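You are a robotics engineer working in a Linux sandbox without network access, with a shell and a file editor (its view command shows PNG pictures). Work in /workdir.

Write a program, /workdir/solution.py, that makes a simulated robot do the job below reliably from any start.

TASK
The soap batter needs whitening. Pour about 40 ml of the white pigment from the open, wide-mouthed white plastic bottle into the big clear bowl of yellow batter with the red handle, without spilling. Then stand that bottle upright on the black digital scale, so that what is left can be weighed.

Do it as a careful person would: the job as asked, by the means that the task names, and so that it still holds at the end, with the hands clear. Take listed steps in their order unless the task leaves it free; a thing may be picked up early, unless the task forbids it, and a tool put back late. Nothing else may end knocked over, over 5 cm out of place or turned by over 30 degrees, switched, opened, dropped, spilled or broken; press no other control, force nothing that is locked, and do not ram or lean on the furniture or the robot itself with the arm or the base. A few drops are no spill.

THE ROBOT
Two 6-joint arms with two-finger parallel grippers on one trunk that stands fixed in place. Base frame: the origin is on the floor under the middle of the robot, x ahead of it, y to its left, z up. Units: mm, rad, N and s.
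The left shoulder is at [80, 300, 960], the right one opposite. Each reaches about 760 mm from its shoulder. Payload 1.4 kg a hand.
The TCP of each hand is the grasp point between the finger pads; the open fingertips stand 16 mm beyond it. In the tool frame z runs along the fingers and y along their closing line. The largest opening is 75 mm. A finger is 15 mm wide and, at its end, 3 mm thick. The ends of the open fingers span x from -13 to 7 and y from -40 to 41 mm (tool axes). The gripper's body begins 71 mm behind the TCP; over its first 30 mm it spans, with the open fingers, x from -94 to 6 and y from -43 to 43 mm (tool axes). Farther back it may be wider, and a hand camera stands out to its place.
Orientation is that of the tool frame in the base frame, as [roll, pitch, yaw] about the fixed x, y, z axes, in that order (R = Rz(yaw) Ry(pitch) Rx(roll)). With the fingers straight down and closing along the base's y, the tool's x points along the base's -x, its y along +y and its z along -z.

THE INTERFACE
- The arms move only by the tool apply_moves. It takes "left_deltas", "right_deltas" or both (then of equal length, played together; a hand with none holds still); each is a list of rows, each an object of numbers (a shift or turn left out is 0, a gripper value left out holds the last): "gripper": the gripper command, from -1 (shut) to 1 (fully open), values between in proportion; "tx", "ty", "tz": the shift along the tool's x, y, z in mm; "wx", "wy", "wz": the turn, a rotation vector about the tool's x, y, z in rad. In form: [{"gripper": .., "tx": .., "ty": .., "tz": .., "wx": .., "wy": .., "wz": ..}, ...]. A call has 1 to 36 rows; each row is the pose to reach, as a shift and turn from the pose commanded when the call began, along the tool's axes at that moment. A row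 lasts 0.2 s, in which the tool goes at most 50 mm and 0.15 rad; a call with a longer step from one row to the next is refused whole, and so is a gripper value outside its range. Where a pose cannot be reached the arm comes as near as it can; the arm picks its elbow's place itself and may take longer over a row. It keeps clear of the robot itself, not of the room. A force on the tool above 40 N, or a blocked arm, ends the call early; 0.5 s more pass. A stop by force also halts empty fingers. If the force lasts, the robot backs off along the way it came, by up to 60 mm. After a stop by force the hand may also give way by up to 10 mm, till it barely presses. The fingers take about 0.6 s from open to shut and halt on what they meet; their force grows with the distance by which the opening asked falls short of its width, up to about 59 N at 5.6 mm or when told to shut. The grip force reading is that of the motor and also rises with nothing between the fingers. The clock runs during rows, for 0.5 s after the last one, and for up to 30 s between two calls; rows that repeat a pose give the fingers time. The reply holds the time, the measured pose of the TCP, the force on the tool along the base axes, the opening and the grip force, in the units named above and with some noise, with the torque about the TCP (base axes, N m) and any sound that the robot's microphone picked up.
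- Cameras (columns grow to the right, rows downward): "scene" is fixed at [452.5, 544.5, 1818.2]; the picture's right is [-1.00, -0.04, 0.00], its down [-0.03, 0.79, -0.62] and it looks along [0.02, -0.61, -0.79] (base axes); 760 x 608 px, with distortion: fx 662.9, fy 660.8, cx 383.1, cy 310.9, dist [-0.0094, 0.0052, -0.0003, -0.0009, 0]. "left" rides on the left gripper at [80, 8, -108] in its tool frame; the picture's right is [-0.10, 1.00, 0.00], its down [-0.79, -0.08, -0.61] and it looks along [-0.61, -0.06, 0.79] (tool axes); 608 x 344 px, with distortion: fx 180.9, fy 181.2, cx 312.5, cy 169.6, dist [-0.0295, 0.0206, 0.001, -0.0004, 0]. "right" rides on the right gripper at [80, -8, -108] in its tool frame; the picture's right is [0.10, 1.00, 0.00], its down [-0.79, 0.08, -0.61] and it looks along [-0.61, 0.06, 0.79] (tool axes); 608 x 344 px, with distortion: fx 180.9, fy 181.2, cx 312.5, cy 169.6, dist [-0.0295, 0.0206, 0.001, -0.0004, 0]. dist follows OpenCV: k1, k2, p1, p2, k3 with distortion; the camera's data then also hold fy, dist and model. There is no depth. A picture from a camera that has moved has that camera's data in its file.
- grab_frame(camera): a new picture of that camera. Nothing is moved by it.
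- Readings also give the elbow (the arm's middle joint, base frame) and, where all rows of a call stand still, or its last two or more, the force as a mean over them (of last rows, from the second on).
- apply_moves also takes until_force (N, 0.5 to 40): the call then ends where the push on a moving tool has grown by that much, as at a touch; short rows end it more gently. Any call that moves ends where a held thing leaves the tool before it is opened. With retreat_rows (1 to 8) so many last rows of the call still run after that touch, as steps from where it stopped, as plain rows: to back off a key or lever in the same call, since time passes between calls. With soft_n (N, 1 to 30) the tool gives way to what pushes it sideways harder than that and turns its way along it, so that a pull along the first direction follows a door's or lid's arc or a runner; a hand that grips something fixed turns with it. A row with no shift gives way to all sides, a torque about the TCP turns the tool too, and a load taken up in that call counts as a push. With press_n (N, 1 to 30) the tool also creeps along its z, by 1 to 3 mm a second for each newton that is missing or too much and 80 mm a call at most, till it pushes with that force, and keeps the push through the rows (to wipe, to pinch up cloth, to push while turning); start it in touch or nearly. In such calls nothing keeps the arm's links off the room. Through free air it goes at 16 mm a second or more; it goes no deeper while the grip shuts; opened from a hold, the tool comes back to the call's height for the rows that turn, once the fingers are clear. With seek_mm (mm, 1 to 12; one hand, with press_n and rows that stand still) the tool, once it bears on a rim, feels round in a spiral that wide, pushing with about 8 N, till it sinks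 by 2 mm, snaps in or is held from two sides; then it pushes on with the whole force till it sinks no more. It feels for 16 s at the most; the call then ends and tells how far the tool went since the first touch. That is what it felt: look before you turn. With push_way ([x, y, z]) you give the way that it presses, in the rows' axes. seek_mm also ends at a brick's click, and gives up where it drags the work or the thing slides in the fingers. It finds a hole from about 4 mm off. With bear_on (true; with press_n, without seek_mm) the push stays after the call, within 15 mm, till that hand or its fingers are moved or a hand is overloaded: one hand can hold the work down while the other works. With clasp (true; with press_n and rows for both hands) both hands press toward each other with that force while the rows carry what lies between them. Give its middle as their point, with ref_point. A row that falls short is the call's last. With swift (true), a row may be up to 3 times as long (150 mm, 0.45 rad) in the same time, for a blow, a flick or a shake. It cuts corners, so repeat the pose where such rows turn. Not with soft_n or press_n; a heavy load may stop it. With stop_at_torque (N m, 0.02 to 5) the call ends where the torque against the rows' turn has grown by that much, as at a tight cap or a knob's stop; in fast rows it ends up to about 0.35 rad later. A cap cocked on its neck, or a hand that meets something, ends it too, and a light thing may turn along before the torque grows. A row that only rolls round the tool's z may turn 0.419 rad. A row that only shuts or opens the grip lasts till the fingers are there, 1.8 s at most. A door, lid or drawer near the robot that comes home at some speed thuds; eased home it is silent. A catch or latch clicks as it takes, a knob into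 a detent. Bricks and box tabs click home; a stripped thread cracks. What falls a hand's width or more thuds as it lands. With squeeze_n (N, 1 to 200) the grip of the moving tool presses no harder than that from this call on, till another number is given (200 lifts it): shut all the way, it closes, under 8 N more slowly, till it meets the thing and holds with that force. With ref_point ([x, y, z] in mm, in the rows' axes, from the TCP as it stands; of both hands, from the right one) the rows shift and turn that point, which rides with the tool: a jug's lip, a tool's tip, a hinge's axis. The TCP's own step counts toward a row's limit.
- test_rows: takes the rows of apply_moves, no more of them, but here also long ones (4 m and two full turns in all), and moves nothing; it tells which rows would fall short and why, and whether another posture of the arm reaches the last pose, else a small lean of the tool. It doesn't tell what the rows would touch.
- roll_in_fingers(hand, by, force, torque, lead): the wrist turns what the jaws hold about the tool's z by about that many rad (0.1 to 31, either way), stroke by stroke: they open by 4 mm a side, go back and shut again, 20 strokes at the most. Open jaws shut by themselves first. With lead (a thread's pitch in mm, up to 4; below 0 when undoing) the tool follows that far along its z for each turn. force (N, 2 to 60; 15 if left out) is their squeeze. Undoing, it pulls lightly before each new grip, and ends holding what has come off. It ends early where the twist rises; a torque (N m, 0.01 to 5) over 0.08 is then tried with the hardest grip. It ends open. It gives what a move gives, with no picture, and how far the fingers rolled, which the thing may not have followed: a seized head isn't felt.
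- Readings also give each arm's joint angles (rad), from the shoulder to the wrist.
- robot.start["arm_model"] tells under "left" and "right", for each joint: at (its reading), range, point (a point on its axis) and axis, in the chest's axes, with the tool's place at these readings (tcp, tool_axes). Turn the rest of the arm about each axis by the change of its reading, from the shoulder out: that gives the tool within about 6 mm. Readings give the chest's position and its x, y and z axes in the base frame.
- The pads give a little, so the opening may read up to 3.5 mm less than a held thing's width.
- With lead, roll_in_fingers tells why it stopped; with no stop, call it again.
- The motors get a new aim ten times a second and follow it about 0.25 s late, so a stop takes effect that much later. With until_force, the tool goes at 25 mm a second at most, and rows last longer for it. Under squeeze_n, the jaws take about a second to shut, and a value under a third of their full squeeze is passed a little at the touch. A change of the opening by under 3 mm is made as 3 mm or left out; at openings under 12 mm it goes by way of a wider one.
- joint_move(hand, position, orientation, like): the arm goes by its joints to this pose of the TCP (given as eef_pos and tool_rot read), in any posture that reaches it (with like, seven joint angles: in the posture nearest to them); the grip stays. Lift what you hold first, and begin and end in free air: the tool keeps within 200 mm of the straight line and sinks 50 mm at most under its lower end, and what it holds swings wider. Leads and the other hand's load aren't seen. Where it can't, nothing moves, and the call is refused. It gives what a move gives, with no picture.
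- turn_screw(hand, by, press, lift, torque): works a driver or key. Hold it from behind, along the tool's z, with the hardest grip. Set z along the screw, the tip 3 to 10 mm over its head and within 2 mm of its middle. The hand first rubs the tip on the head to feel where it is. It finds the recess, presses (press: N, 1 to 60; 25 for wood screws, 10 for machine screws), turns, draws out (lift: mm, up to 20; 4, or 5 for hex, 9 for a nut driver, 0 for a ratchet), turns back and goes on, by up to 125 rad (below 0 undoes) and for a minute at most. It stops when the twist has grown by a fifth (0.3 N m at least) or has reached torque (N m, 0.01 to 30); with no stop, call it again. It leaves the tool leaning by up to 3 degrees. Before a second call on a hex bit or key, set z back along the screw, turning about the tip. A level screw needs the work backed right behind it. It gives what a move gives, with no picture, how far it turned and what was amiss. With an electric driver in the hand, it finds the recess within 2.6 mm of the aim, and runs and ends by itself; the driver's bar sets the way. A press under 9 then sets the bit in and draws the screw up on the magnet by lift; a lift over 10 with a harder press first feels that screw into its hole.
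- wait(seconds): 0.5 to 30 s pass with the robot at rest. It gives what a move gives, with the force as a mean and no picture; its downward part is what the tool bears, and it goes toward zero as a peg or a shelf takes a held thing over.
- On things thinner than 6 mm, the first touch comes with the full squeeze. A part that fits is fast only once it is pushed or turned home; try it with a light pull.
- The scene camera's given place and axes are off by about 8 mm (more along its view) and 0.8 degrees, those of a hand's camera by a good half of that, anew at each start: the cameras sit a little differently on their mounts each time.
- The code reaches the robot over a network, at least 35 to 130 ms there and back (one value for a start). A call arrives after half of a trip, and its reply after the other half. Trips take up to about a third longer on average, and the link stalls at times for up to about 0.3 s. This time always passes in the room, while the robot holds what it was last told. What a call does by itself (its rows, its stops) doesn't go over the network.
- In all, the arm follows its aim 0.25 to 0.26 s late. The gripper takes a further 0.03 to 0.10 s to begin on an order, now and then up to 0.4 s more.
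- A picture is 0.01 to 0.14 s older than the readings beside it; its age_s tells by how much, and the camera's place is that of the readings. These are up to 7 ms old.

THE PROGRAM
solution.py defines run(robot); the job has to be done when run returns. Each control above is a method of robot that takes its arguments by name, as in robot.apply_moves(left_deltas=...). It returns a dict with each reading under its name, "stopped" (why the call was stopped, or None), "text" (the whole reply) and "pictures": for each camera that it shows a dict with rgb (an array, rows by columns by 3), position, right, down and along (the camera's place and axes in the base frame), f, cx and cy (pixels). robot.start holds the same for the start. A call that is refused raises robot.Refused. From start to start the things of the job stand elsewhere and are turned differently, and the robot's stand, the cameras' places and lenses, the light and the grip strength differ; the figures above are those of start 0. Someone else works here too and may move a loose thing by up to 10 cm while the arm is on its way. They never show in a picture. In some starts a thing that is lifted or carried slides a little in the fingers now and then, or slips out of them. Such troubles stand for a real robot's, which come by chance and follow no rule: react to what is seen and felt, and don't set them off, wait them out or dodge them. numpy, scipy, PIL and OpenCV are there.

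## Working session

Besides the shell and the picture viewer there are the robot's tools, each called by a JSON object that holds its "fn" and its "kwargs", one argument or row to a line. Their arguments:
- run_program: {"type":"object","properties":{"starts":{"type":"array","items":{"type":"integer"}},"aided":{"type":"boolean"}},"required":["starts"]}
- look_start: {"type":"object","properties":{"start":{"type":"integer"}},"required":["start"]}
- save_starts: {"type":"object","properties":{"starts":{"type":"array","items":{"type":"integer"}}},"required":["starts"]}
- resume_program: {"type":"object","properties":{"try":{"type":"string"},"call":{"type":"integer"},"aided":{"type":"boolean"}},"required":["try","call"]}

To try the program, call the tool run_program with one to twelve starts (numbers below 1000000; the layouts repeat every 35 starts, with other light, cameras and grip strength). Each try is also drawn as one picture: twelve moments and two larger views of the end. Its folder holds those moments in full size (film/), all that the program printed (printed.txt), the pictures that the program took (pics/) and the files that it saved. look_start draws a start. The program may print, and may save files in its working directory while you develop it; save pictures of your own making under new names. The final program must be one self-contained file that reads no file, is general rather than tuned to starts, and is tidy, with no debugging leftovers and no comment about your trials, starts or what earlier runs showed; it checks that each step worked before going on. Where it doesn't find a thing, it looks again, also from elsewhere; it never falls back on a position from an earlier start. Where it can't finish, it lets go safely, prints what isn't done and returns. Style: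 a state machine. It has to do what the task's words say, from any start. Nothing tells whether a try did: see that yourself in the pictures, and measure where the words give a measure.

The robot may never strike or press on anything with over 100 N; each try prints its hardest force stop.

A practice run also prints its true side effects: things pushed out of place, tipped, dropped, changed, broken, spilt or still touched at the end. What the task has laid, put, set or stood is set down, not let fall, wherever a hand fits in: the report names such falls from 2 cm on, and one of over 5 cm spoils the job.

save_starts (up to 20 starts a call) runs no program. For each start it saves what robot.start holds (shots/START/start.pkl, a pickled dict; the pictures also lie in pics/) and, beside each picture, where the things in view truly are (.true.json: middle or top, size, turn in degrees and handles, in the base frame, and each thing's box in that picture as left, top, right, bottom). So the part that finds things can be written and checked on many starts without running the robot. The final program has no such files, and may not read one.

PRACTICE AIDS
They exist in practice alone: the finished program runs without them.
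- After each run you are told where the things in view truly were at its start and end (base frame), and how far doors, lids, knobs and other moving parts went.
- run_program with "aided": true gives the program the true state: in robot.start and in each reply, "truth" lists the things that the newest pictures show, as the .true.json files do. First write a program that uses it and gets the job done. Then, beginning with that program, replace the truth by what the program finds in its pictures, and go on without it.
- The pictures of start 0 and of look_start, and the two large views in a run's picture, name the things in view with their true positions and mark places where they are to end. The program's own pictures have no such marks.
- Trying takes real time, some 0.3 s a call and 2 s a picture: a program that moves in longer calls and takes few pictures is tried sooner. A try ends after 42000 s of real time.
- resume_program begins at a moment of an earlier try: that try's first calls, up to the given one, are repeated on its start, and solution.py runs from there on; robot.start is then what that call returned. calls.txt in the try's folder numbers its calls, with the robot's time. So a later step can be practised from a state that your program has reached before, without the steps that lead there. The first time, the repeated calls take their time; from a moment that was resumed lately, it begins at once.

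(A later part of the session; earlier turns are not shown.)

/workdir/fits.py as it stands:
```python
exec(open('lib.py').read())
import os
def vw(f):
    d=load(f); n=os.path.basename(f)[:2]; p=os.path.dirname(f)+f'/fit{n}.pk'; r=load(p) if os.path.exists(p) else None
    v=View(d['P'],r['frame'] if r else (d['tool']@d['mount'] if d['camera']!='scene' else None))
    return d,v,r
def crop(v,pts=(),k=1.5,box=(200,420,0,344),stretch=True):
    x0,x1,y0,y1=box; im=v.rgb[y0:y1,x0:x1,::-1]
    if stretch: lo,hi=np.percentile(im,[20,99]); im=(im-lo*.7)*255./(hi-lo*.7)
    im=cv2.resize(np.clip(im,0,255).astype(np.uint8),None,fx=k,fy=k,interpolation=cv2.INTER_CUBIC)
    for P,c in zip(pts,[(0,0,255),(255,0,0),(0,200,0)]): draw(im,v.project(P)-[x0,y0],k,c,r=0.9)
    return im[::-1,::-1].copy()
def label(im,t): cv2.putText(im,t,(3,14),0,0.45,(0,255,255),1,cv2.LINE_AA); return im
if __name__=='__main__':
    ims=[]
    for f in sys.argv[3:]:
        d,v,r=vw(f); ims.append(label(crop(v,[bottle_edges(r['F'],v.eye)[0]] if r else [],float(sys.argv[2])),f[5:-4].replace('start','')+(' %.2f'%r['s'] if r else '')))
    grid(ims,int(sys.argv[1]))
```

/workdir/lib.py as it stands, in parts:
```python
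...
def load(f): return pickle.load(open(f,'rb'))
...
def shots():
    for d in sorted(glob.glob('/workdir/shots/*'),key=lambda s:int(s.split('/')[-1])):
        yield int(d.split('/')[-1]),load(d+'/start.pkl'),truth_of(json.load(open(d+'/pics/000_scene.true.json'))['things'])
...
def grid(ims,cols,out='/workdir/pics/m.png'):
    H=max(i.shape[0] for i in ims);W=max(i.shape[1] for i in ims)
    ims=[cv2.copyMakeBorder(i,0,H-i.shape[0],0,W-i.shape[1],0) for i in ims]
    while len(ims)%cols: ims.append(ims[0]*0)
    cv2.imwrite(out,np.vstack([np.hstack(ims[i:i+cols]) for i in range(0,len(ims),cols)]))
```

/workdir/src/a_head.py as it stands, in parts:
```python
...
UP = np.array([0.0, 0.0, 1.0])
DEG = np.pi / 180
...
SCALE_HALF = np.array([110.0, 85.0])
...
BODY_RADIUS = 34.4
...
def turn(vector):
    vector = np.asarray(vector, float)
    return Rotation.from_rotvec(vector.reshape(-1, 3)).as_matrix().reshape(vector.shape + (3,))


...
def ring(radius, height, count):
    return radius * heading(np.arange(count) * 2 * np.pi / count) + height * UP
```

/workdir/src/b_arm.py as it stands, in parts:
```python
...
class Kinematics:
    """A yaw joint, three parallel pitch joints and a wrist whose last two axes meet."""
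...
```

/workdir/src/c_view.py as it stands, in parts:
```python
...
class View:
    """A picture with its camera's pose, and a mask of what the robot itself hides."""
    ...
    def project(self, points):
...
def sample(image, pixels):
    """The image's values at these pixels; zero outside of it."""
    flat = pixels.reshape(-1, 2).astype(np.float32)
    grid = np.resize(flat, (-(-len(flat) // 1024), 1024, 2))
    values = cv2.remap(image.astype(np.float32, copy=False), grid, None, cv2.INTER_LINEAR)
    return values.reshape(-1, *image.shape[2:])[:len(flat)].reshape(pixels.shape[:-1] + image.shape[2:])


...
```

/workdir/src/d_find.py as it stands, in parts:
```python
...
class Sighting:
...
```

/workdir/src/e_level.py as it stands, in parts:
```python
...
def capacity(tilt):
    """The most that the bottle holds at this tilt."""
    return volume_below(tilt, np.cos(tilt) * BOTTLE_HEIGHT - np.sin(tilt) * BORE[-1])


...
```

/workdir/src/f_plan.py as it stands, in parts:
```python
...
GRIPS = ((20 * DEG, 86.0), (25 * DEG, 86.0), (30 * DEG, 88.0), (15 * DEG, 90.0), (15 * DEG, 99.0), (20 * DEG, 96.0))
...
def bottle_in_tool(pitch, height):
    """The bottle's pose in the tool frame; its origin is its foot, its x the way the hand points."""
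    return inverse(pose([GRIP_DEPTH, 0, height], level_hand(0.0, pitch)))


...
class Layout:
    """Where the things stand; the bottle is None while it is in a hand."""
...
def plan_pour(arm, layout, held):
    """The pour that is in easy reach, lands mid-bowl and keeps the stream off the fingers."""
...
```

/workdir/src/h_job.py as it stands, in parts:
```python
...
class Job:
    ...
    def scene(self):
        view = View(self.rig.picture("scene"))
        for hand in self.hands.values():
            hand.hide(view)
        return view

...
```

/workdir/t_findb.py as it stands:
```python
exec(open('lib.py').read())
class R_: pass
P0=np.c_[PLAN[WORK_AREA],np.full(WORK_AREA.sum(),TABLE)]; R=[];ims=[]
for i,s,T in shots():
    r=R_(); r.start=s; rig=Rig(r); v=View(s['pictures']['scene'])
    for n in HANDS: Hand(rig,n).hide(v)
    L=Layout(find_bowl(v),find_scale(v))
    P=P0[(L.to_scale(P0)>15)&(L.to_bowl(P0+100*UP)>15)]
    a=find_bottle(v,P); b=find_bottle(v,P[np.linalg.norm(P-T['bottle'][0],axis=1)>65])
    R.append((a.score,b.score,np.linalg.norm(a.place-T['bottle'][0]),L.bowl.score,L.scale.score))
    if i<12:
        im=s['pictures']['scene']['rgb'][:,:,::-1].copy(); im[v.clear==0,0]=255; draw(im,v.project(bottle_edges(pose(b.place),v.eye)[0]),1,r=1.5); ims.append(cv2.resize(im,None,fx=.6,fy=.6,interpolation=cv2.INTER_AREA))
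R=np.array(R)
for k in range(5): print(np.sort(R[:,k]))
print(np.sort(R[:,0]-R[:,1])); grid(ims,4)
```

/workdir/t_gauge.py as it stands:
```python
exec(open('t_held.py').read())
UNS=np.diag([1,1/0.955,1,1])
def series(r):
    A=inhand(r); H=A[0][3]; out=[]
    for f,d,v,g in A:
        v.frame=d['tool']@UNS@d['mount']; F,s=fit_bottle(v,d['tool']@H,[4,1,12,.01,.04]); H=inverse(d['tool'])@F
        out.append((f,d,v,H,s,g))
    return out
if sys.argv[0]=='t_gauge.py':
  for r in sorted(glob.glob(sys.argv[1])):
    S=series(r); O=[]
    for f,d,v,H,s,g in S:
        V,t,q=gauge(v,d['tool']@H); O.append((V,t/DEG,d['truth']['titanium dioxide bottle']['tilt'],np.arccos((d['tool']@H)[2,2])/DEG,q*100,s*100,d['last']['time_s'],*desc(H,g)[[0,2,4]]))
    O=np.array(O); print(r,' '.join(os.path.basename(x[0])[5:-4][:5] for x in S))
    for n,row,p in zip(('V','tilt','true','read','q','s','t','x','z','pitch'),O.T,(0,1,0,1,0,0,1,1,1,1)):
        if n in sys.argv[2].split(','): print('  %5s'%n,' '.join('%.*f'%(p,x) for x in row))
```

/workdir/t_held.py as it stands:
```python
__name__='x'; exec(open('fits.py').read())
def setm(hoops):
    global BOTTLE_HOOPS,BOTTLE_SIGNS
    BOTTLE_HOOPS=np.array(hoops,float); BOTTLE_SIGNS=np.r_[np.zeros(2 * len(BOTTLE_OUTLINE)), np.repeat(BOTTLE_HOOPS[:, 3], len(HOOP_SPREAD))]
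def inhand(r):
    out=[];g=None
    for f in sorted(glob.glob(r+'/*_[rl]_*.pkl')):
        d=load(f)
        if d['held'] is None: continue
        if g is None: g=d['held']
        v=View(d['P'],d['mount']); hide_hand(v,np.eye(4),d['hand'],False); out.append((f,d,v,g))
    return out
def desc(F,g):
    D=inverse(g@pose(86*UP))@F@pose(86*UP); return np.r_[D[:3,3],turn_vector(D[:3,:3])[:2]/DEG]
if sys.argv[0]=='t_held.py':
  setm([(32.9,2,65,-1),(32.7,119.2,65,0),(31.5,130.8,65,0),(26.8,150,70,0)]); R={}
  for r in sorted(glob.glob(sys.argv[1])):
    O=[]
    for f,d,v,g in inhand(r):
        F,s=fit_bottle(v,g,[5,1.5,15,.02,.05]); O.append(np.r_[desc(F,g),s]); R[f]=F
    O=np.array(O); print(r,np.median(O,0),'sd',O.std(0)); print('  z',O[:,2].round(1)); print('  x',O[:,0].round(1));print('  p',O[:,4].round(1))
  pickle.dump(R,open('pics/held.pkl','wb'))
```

View /workdir/pics/m.png

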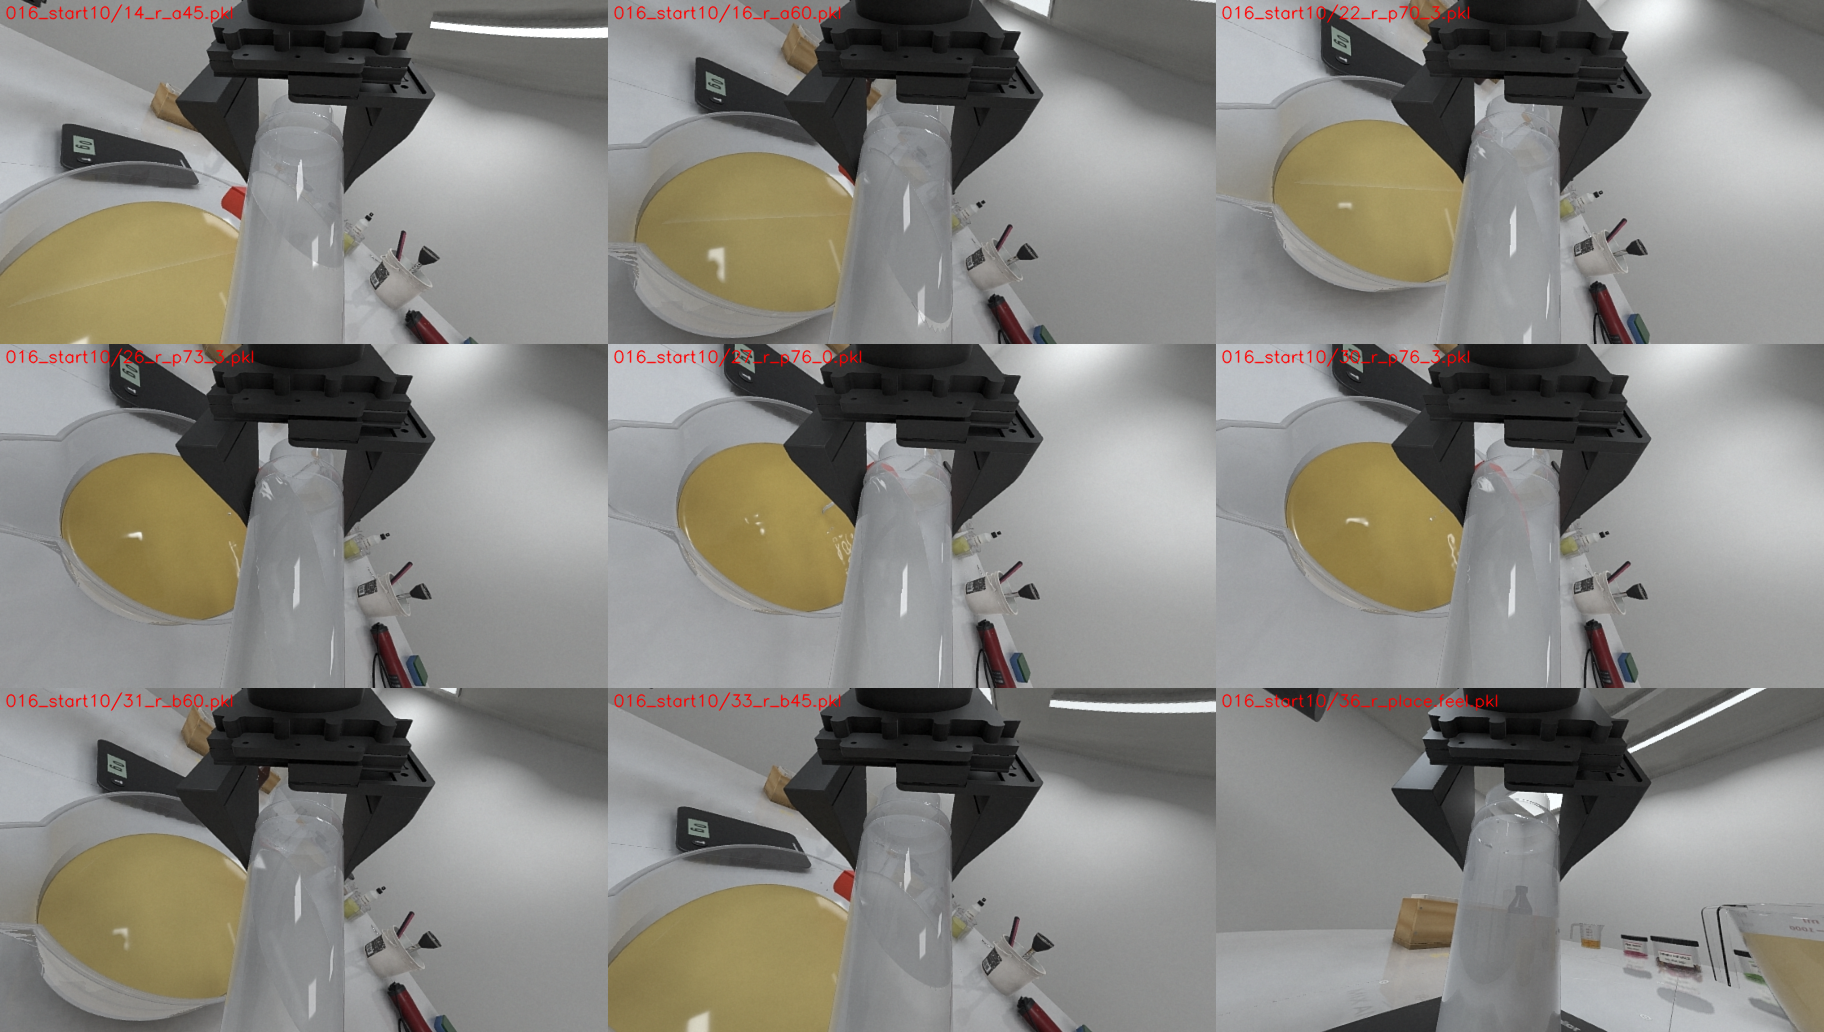

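View /workdir/runs/016_start10/film.png

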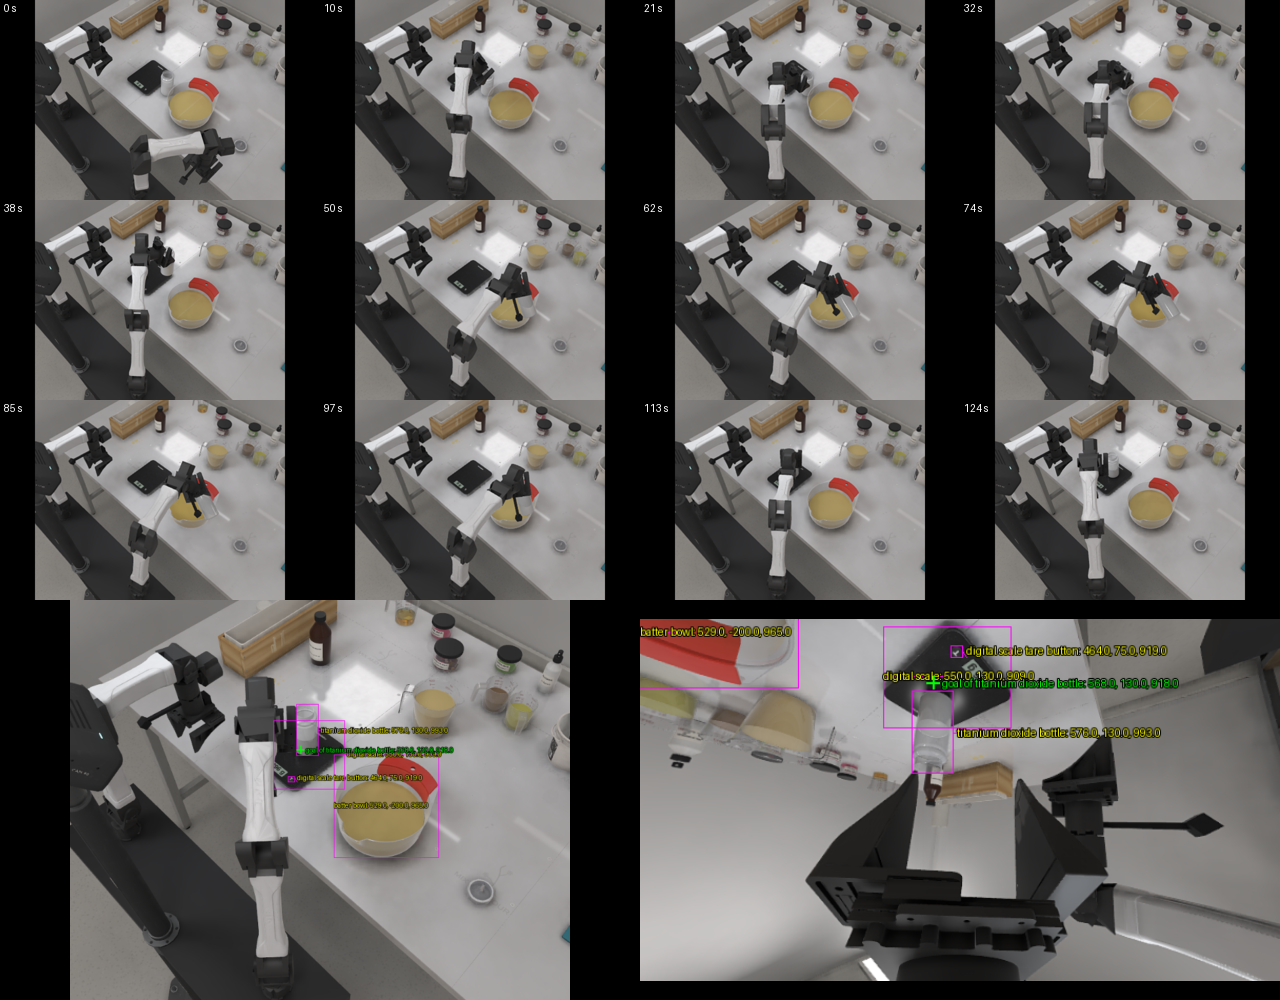

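```bash
cd /workdir && python3 t_gauge.py 'runs/016_*' V,tilt,true,read,q,t,x,z,pitch > pics/g016.txt; python3 - <<'E'
import re
for blk in open('/workdir/pics/g016.txt').read().split('runs/')[1:]:
    L=blk.strip().split('\n'); names=L[0].split()[1:]; idx=[i for i,n in enumerate(names) if n[0] in 'ab' and n[1].isdigit()]
    print(L[0].split()[0],[names[i] for i in idx])
    for l in L[1:]:
        w=l.split()
        if w[0] not in('t',): print('  %5s'%w[0],' '.join('%5s'%w[1+i] for i in idx if 1+i<len(w)))
E
grep -il "reach" runs/*/printed.txt runs/*/log.txt 2>/dev/null | head; grep -ih "reach" runs/*/printed.txt | head -3 | cut -c1-400; python3 -c "
import pickle
d=pickle.load(open('/workdir/runs/016_start10/28_r_p76_1.pkl','rb')); print(list(d['last'])); print(d['last']['text'][:600])"
```

```text
016_start10 ['a35', 'a45', 'a55', 'a60', 'b60', 'b55', 'b45', 'b35']
      V   256   256   248   255   208   216   216   218
   tilt  34.7  42.2  51.3  57.9  59.9  55.0  43.9  33.1
   true    36    43    53    58    59    55    44    34
   read  36.8  44.5  54.0  59.3  59.7  55.2  45.9  35.7
      q   102    86    51    53    52    66    75    92
      x  -2.2  -2.5  -2.4  -2.6  -0.9  -2.0  -2.5  -2.5
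      z  -2.2  -2.6  -2.4  -2.6  -1.1  -2.0  -2.6  -2.7
  pitch   0.5   1.5   1.4   1.4  -1.1  -0.1   1.3   1.5
016_start5 ['a35', 'a45', 'a55', 'a60', 'b60', 'b55', 'b45', 'b35']
      V   251   250   252   246   233   219   154   139
   tilt  32.1  42.2  53.1  58.0  62.9  58.7  46.8  33.4
   true    33    42    53    58    60    54    45    35
   read  34.2  43.9  54.6  59.6  60.2  55.1  46.1  36.4
      q    91    82    66    69    29    31    23    20
      x   1.1   1.0  -0.0   0.9   3.1   2.6   0.8   0.6
      z   0.9   0.7  -0.1   0.5   2.0   1.6   0.5   0.5
  pitch  -2.0  -1.4  -1.3  -0.6  -1.7  -1.6  -2.6  -2.2
016_start6 ['a35', 'a45', 'a55', 'a60', 'b60', 'b55', 'b45', 'b35']
      V   259   254   259   255   192   190   192   196
   tilt  35.7  45.7  56.0  61.0  62.8  57.5  47.6  37.0
   true    36    46    56    61    62    57    47    37
   read  34.9  44.8  54.7  60.3  61.0  55.7  46.0  35.8
      q    94   103    90    77    85    85    92    96
      x   1.0   0.3  -0.4  -0.3   1.0   0.3  -0.2   0.5
      z  -1.1   0.1  -0.2  -0.0  -1.1   0.2  -0.2  -1.6
  pitch  -1.1  -1.5  -0.1   0.2  -1.5  -1.5  -1.0  -1.1
016_start7 ['a35', 'a45', 'a55', 'a60', 'b60', 'b55', 'b45', 'b35']
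      V   259   254   258   260   198   197   197   197
   tilt  32.1  43.2  54.7  58.2  62.2  54.2  46.6  35.8
   true    33    44    54    60    62    54    46    36
   read  32.3  42.4  53.2  59.2  61.1  53.4  45.8  35.0
      q    89    70    74    56    41    65    65    67
      x  -7.7  -7.0  -7.3  -8.3  -8.1  -9.8  -9.7  -9.8
      z  -2.3  -1.4  -1.5  -2.9  -2.6  -3.4  -3.4  -3.4
  pitch  -6.4  -8.0  -7.4  -5.0  -5.2  -9.1  -8.7  -9.1
016_start8 ['a35', 'a45', 'a55', 'a60', 'b60', 'b55', 'b45', 'b35']
      V   263   262   261   261   163   165   167   163
   tilt  36.8  46.9  57.0  61.1  64.3  59.0  48.9  37.8
   true    37    47    57    62    64    59    49    38
   read  34.5  44.4  53.9  59.1  60.7  55.5  46.4  35.4
      q    90    96    89    69    50    54    64    79
      x  -3.6  -3.4  -3.3  -3.2  -2.9  -3.3  -3.6  -3.6
      z  -2.9  -2.7  -2.8  -2.9  -2.8  -2.8  -2.8  -2.6
  pitch  -0.3   0.1  -1.1  -1.5  -1.8  -1.5   0.4   0.0
016_start9 ['a35', 'a45', 'a55', 'a60', 'b60', 'b55', 'b45', 'b35']
      V   263   256   253   257   183   185   190   188
   tilt  33.8  45.4  55.2  60.6  60.3  56.8  46.5  36.5
   true    35    46    55    61    61    56    46    36
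   read  33.9  44.7  54.1  59.7  60.2  55.8  45.4  35.8
      q    91    87    85    62    66    69    79    70
      x   1.1   1.6   2.3   1.6   3.9   3.1   3.1   1.5
      z  -0.7   1.1   1.6   1.2   2.4   2.2   0.7   1.5
  pitch  -3.1  -3.2  -3.6  -3.6   0.4  -0.6  -2.3  -2.3
runs/002_start0/printed.txt
runs/004_start0/printed.txt
left hand out of reach, approached as far as the arm can: row 7 (row 7: joint 4 at its end (1 is at the shoulder); short by 7.0 mm and 0.0 rad)
chest axes: [[1.0, 0.0, 0.0], [0.0, 1.0, 0.0], [0.0, 0.0, 1.0]] dict_keys(['stopped', 'text', 'time_s', 'left_eef_pos', 'left_tool_rot', 'left_wrist_force', 'left_moment', 'left_opening', 'left_finger_force', 'left_joint angles', 'left_elbow', 'left hand out of reach, approached as far as the arm can', 'right_eef_pos', 'right_tool_rot', 'right_wrist_force', 'right_moment', 'right_opening', 'right_
left hand out of reach, approached as far as the arm can: row 16 (row 16: the arm is stretched; short by 8.0 mm and 0.017 rad)
['stopped', 'text', 'time_s', 'left_eef_pos', 'left_tool_rot', 'left_wrist_force', 'left_moment', 'left_opening', 'left_finger_force', 'left_joint angles', 'left_elbow', 'right_eef_pos', 'right_tool_rot', 'right_wrist_force', 'right_moment', 'right_opening', 'right_finger_force', 'right_joint angles', 'right_elbow', 'chest position', 'chest axes', 'truth', 'arm_model', 'taken', "right joints allow a turn about the tool's z of", 'left_mean force', 'right_mean force']
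taken
```

```bash
cd /workdir && python3 t_findb.py; grep -B12 '^pour' runs/016_start7/log.txt | cut -c1-200; cat t_plan2.py
```

```text
[0.25 0.4  0.42 0.43 0.45 0.46 0.46 0.47 0.48 0.48 0.48 0.48 0.49 0.49 0.5  0.51 0.51 0.52 0.53 0.53 0.54 0.54 0.54 0.54 0.55 0.55 0.56 0.57 0.57 0.58 0.59 0.6  0.61 0.62 0.62 0.62 0.65 0.66 0.66 0.69]
[0.11 0.13 0.13 0.14 0.16 0.17 0.17 0.17 0.17 0.17 0.18 0.18 0.18 0.18 0.19 0.2  0.2  0.2  0.2  0.21 0.21 0.21 0.21 0.21 0.22 0.22 0.23 0.23 0.24 0.24 0.24 0.24 0.24 0.25 0.26 0.27 0.28 0.29 0.31 0.35]
[ 4.12  5.    5.    5.39  5.83  6.08  7.07  7.28  7.81  8.06  8.6  10.05 10.77 11.18 11.4  11.66 12.   12.21 12.65 13.93 14.14 14.14 14.14 16.76 18.03 18.44 19.72 20.4  20.52 20.88 21.19 22.47 22.8  24.6  26.93 27.46
 28.43 30.07 30.07 36.01]
[0.62 0.65 0.68 0.68 0.7  0.74 0.74 0.75 0.75 0.77 0.77 0.78 0.78 0.79 0.79 0.79 0.79 0.8  0.8  0.81 0.81 0.82 0.83 0.83 0.84 0.85 0.85 0.85 0.85 0.85 0.85 0.86 0.87 0.88 0.88 0.89 0.89 0.9  0.9  0.9 ]
[0.43 0.49 0.5  0.55 0.59 0.68 0.71 0.73 0.74 0.77 0.77 0.78 0.78 0.79 0.79 0.79 0.79 0.81 0.82 0.83 0.83 0.84 0.84 0.84 0.85 0.85 0.85 0.86 0.86 0.87 0.87 0.89 0.9  0.91 0.92 0.92 0.93 0.94 0.94 0.95]
[0.01 0.11 0.19 0.2  0.2  0.22 0.22 0.23 0.25 0.27 0.27 0.28 0.28 0.29 0.3  0.3  0.3  0.31 0.32 0.33 0.34 0.34 0.35 0.35 0.35 0.36 0.37 0.37 0.38 0.38 0.38 0.39 0.4  0.41 0.41 0.42 0.42 0.47 0.48 0.52]
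approach 3 t=15.6 [ 678.4   27.8 1014.3] dp [-1.5 -2.4  6.5] dR [-0.4 -0.9  0.2] dq [ 7 11 -8 14 11  2] F [-8.6  3.6 -2.2] op 75.1 
approach 2 t=16.6 [ 679.1   31.4 1010.3] dp [-0.8  1.2  2.5] dR [-0.1  0.  -0.1] dq [  3  17 -11   8   4   3] F [-6.3  2.8 -1. ] op 75.1 
approach 2 t=17.6 [ 679.5   30.  1007.7] dp [-0.4 -0.2 -0.1] dR [-0.1  0.1 -0.2] dq [  3  17 -12   8   0   4] F [-5.6  2.2  1. ] op 75.1 
   fit 5 approach.sight_bottle 0.54 [ 0.3 -0.8  0.2] [ 0.9 -1.1 -0. ]
grasp 9 t=20.4 [711.7  22.1 999.8] dp [-0.3 -0.6  0.8] dR [-0.   0.2  0.1] dq [ 5 12  1 -3  8  5] F [-8.1  4.5 -1.5] op 75.1 
grasp 5 t=22.2 [ 713.3   23.1 1000.3] dp [1.3 0.4 1.3] dR [-0.2 -0.2  0.1] dq [ 2 11  0  7  5  4] F [-5.   2.8 -0.3] op 64.6 
   true mid in tool 7 [25.5 -6.1  2.6] model [23.4  0.   5.2] tilt 0
lift 5 t=23.9 [ 714.    22.6 1002.2] dp [ 2.  -0.1  3.2] dR [-0.3 -0.5  0.1] dq [  2 -18 -11 -60   2   4] F [-6.6  2.6 -4.1] op 64.6 
lift 18 t=28.1 [ 660.1   49.9 1141.1] dp [  6.3  -1.7 -23.5] dR [ 0.9  1.9 -0. ] dq [  1 -33 -52 -46  -2   3] F [-1.2  0.9 -7.3] op 63.6 
   true mid in tool 8 [28.2 -6.1  0.3] model [23.4  0.   5.2] tilt 1
   fit 8 lift.feel 0.45 [-5.3 -0.1 -1.2] [ 0.3 -2.7 -0. ]
   true mid in tool 9 [28.2 -6.1  0.3] model [25.9  0.5  0.4] tilt 1
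pour [10.7  5.5  0. ] -65.0 inf
__name__='x'; exec(open('t_plan.py').read())
s=load('shots/3/start.pkl'); T=truth_of(json.load(open('shots/3/pics/000_scene.true.json'))['things'])
arms={h:Kinematics(s['arm_model'][h],np.array(s['chest position'])) for h in HANDS}
L=Layout(Sighting(*T['bowl'],1),Sighting(*T['scale'],1),Sighting(T['bottle'][0],0,1))
for h in HANDS:
  arm=arms[h]
  for g in GRIPS:
    held=bottle_in_tool(*g); swing=np.arange(-50,31,10)*DEG; yaws=bearing(L.bottle.place-arm.base)+swing
    tools=pose(L.bottle.place,turn(yaws[:,None]*UP))@inverse(held)
    q,miss=arm.solve(backed_off(tools[:,None],[-6,30,60,STANDOFF]))
    lifted=tools[:,None]+pose(np.array([40,80,120,160])[:,None]*UP)-np.eye(4)
    print(h,g[0]/DEG,'miss',miss.max(1).round(),'room',L.room(arm,q).min(1).round(),'lift',L.room(arm,arm.solve(lifted)[0],held).min(1).round())
rng=np.random.default_rng(0); from collections import Counter; C=Counter()
for k in range(300):
    S=np.array([rng.choice([550,600]),rng.choice([80,130,180,230,280]),918.])
    B=S+[rng.uniform(-60,115),rng.uniform(-425,-330),112]
    b=S+([0,-140,-18] if rng.random()<.5 else [rng.uniform(-110,110),rng.uniform(-190,-135),-18])
    L=Layout(Sighting(B,rng.uniform(0,6.28),1),Sighting(S,0,1),Sighting(b,0,1))
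    if L.to_bowl(b+[0,0,125])<34+15: continue
    r=sim(arms,L); C[' '.join(x[:1] if x[0] in 'LR' and x[1]!='O' else x.split('(')[0] for x in r)]+=1
    if 'scale' not in r[-1]: print(S[:2],B[:2],round(L.bowl.yaw/DEG),b[:2],r)
print(C)
```

```bash
cd /workdir && cat > t_flow.py <<'E'
__name__='x'; exec(open('fits.py').read())
D=[]
for r,V0,V1 in (('016_start10',254,214.5),('016_start6',256.7,192.5),('016_start7',257.7,197.2),('016_start8',261.8,164.5),('016_start9',257.3,186.5)):
    P=[load(f) for f in sorted(glob.glob(f'runs/{r}/*_r_[abp][0-9]*.pkl'))]; M=load(f'runs/{r}/moves.pk')
    H=P[3]['held']; t=np.array([d['last']['time_s'] for d in P]); rd=np.array([np.arccos((d['tool']@H)[2,2]) for d in P])/DEG
    tr=np.array([d['truth']['titanium dioxide bottle']['tilt'] for d in P]); b=(tr-rd)[4:-4].mean()
    mv=[(m['t'],len(m['goals'])) for m in M if 'x_pour' in m['who']]
    T=[];A=[]
    for te,n in mv:
        i=np.searchsorted(t,te-0.01)
        if i==0 or i>=len(t): continue
        T+=[te-.5-.2*n+.25,te-.25]; A+=[rd[i-1],rd[i]]
    T=np.array(T);A=np.array(A)+b; print(r,'bias %.1f'%b,np.round(A[8:16],1),np.round(np.diff(T[8:16]),1),V0-V1); D.append((T,A,V0,V0-V1))
tt=np.arange(40,95,.25); CAP=np.array([capacity(x*DEG) for x in tt])
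def sim(T,A,V,k,p,off):
    V0=V
    for t in np.arange(T[0],T[-1],.05):
        h=V-np.interp(np.interp(t,T,A)+off,tt,CAP); V-=.05*k*25*(max(h,0)/25)**p
    return V0-V
for p in (1,1.5,2,2.5):
    f=least_squares(lambda x:[sim(T,A,257,x[0],p,x[1])-d for T,A,V,d in D],[.2,0]); print(p,f.x,f.fun)
E
python3 t_flow.py; grep -h '^pour' -A14 runs/013_start{2,3}/log.txt | cut -c1-90 | head -0; ls runs/013_start2 | grep pkl | tr '\n' ' '
```

```text
016_start10 bias -1.2 [64.7 67.9 67.8 71.  71.  74.  74.3 59.5] [1.  6.2 1.  6.2 1.  6.2 1.8] 39.5
016_start6 bias 0.8 [67.8 70.1 70.2 73.6 73.6 76.3 76.3 61.8] [1.  6.2 1.  6.2 1.  6.2 1.8] 64.19999999999999
01_s_survey.scene.pkl 02_r_aim.sight_bottle.pkl 03_r_approach.sight_bottle.pkl 04_r_approach.sight_bottle.pkl 05_r_approach.sight_bottle.pkl 06_r_approach.sight_bottle.pkl 07_r_grasp.pkl 08_r_grasp.pkl 09_r_lift.feel.pkl 10_s_x_pour.scene.pkl 11_r_a0.pkl 12_r_a20.pkl 13_r_a35.pkl 14_r_a50.pkl 15_r_a60.pkl 16_s_s60.pkl 17_r_p65_0.pkl 18_r_p69_0.pkl 19_r_p73_0.pkl 20_r_p73_1.pkl 21_r_p73_2.pkl 22_r_b60.pkl 23_r_b50.pkl 24_r_b35.pkl 25_r_b20.pkl 26_r_b0.pkl 27_r_place.feel.pkl 28_r_place.pkl 29_r_place.pkl 30_r_display.pkl 31_s_scene.pkl Traceback (most recent call last):
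  File "/workdir/t_flow.py", line 5, in <module>
    H=P[3]['held']; t=np.array([d['last']['time_s'] for d in P]); rd=np.array([np.arccos((d['tool']@H)[2,2]) for d in P])/DEG
      ~^^^
IndexError: list index out of range
```

```bash
cd /workdir && cat > t7.py <<'E'
__name__='x'; exec(open('fits.py').read())
d=load('runs/016_start7/09_s_x_pour.scene.pkl'); L=Layout(**{k:Sighting(**v) for k,v in d['layout'].items()})
arm=Kinematics(d['last']['arm_model']['right'],np.array(d['last']['chest position'])); print(L,d['offset'],arm.base); arm.base=arm.base+d['offset']
print(desc(d['held'],bottle_in_tool(*GRIPS[0])) if 0 else d['held'])
for g in GRIPS: print(g, plan_pour(arm,L,bottle_in_tool(*g)), np.abs(bottle_in_tool(*g)-d['held'])[:3,3])
print(plan_pour(arm,L,d['held']))
E
python3 t7.py
```

```text
Layout(bowl=Sighting(place=array([ 616., -208., 1030.]), yaw=np.float64(3.4557519189487724), score=0.8483507037162781), scale=Sighting(place=array([604., 184., 918.]), yaw=np.float64(0.0), score=0.5841565728187561), bottle=Sighting(place=array([711.,  23., 900.]), yaw=0.0, score=0.6141256159557265)) [ 1.08  4.73 -4.63] [  60.1 -300.1  960. ]
[[-0.31 -0.   -0.95 97.37]
 [-0.    1.   -0.    0.54]
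 [ 0.95 -0.   -0.31 23.29]
 [ 0.    0.    0.    1.  ]]
(0.3490658503988659, 86.0) Pour(lip=array([ 610.75, -197.21, 1030.  ]), way=np.float64(-1.1179046051410397), side=np.float64(-1.0122909661567112), cost=np.float64(0.23526886447618076)) [16.22  0.54  5.18]
(0.4363323129985824, 86.0) Pour(lip=array([ 585.75, -197.21, 1030.  ]), way=np.float64(-1.1179046051410397), side=np.float64(-1.0122909661567112), cost=np.float64(0.6981595921336149)) [19.01  0.54 12.15]
(0.5235987755982988, 88.0) Pour(lip=array([ 585.75, -197.21, 1030.  ]), way=np.float64(-1.1179046051410397), side=np.float64(-1.0122909661567112), cost=np.float64(1.7502671853016214)) [20.66  0.54 19.84]
(0.2617993877991494, 90.0) Pour(lip=array([ 610.75, -197.21, 1030.  ]), way=np.float64(-1.1179046051410397), side=np.float64(-1.0122909661567112), cost=np.float64(0.05429022060074853)) [10.18  0.54  0.96]
(0.2617993877991494, 99.0) Pour(lip=array([ 610.75, -197.21, 1030.  ]), way=np.float64(-1.1179046051410397), side=np.float64(-1.0122909661567112), cost=np.float64(0.1141009873046037)) [1.49 0.54 1.37]
(0.3490658503988659, 96.0) Pour(lip=array([ 610.75, -197.21, 1030.  ]), way=np.float64(-1.1179046051410397), side=np.float64(-1.0122909661567112), cost=np.float64(0.44276336574372943)) [6.82 0.54 8.6 ]
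Pour(lip=array([ 584.3 , -198.05, 1030.  ]), way=np.float64(-0.9782782649814932), side=np.float64(-0.8726646259971648), cost=np.float64(0.6580058197701001))
```

```bash
cd /workdir && sed -i 's/\*_r_\[abp\]/*_[rl]_[abp]/' t_flow.py && python3 t_flow.py; sed -i "s/\['right'\]/[d['hand']]/" t7.py; python3 t7.py | tail -7 | cut -c1-170; cat t_plan.py
```

```text
016_start10 bias -1.2 [64.7 67.9 67.8 71.  71.  74.  74.3 59.5] [1.  6.2 1.  6.2 1.  6.2 1.8] 39.5
016_start6 bias 0.8 [67.8 70.1 70.2 73.6 73.6 76.3 76.3 61.8] [1.  6.2 1.  6.2 1.  6.2 1.8] 64.19999999999999
016_start7 bias 0.1 [66.9 69.7 69.7 73.1 73.1 76.2 76.2 61.3] [1.  6.5 1.  6.4 1.  6.4 1.8] 60.5
016_start8 bias 3.1 [69.3 72.4 72.4 75.7 75.8 78.8 78.8 63.9] [1.  6.5 1.  6.4 1.  6.5 1.8] 97.30000000000001
016_start9 bias 0.9 [67.7 70.8 70.8 73.8 73.8 76.5 76.5 61.1] [1.  6.5 1.  6.5 1.  6.5 1.8] 70.80000000000001
1 [0.15 0.6 ] [-0.1   0.9   2.52 -1.47 -1.69]
1.5 [0.1  1.12] [-0.47  0.9   2.69 -1.12 -2.01]
2 [0.05 1.74] [-0.53  0.91  2.8  -1.1  -2.11]
2.5 [0.03 2.26] [-0.58  0.93  2.88 -1.09 -2.18]
(0.3490658503988659, 86.0) Pour(lip=array([ 626.67, -202.5 , 1030.  ]), way=np.float64(-2.6657618058005914), side=np.float64(-1.1344640137963142), cost=np.float64(inf)) [
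(0.4363323129985824, 86.0) Pour(lip=array([ 626.67, -202.5 , 1030.  ]), way=np.float64(-2.6657618058005914), side=np.float64(-1.1344640137963142), cost=np.float64(inf)) [
(0.5235987755982988, 88.0) Pour(lip=array([ 626.67, -202.5 , 1030.  ]), way=np.float64(-2.6657618058005914), side=np.float64(-1.1344640137963142), cost=np.float64(inf)) [
(0.2617993877991494, 90.0) Pour(lip=array([ 626.67, -202.5 , 1030.  ]), way=np.float64(-2.6657618058005914), side=np.float64(-1.1344640137963142), cost=np.float64(inf)) [
(0.2617993877991494, 99.0) Pour(lip=array([ 626.67, -202.5 , 1030.  ]), way=np.float64(-2.6657618058005914), side=np.float64(-1.1344640137963142), cost=np.float64(inf)) [
(0.3490658503988659, 96.0) Pour(lip=array([ 626.67, -202.5 , 1030.  ]), way=np.float64(-2.6657618058005914), side=np.float64(-1.1344640137963142), cost=np.float64(inf)) [
Pour(lip=array([ 626.67, -202.5 , 1030.  ]), way=np.float64(-2.6657618058005914), side=np.float64(-1.1344640137963142), cost=np.float64(inf))
exec(open('lib.py').read())
def sim(arms,L):
    out=[];poured=False;origin=L.bottle.place.copy()
    for k in range(4):
        p=plan_pick(arms,L,poured)
        if p is None: return out+['NOPICK']
        n,held,yaw=p; a=arms[n]; o=arms['left' if n=='right' else 'right']
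        pitch=np.arcsin(-inverse(held)[2,2])/DEG
        out.append(f"{n[0].upper()}{pitch:.0f} sw{(yaw-bearing(L.bottle.place-a.base))/DEG:.0f} c{stand_costs(a,L,L.bottle.place[None],held)[1][0]:.1f}")
        if not poured:
            P=plan_pour(a,L,held)
            if P.cost<HANDOVER_COST: poured=True; out.append(f"pour(s{P.side/DEG:.0f} sw{(P.way-P.side-bearing(L.bowl.place-a.base))/DEG:.0f} off{np.linalg.norm(P.lip+12*heading(P.way)-L.bowl.place):.0f} c{P.cost:.1f})")
        if poured:
            S=plan_on_scale(a,L,held)
            if S.cost<HANDOVER_COST: return out+[f"scale(off{np.linalg.norm(S.place-L.pan()):.0f} c{S.cost:.1f})"]
        H=plan_handover(a,o,L,held,origin)
        if not np.isfinite(H.cost): return out+['NOHANDOVER']
        out.append(f"relay({H.place[:2]} c{H.cost:.1f})"); L.bottle=Sighting(H.place,0,1)
    return out+['LOOP']
if __name__=='__main__':
  for i,s,T in shots():
    if i>=20: break
    arms={h:Kinematics(s['arm_model'][h],np.array(s['chest position'])) for h in HANDS}
    L=Layout(Sighting(*T['bowl'],1),Sighting(*T['scale'],1),Sighting(T['bottle'][0],0,1)); t0=time.time()
    print(i,*sim(arms,L),'%.1fs'%(time.time()-t0))
```

```bash
cd /workdir && cat > t_hull.py <<'E'
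exec(open('lib.py').read()); ims=[]
for i,s,T in shots():
    if i>=20: break
    v=View(s['pictures']['scene']); g=np.stack(np.meshgrid(np.arange(950,300,-2.5),np.arange(450,-550,-2.5),indexing='ij'),-1)
    im=np.clip(sample(v.rgb,v.project(np.concatenate([g,0*g[...,:1]+900],-1))),0,255).astype(np.uint8)[:,:,::-1].copy()
    L=Layout(Sighting(*T['bowl'],1),Sighting(*T['scale'],1)); o=T['bottle'][0]
    corners = L.scale.place + np.array([[x, y, 0] for x in (-1, 1) for y in (-1, 1)]) * [*SCALE_HALF, 0] @ turn(L.scale.yaw * UP).T
    known = np.vstack([corners, L.bowl.place + ring(70, 0, 8), o + ring(BODY_RADIUS, 0, 8)])
    px=np.c_[(450-known[:,1])/2.5,(950-known[:,0])/2.5].astype(np.int32); cv2.polylines(im,[cv2.convexHull(px)],True,(255,0,0),1); cv2.putText(im,str(i),(3,14),0,.5,(0,0,255)); ims.append(im)
grid(ims,5)
E
python3 t_hull.py
```

```text
(no output)
```

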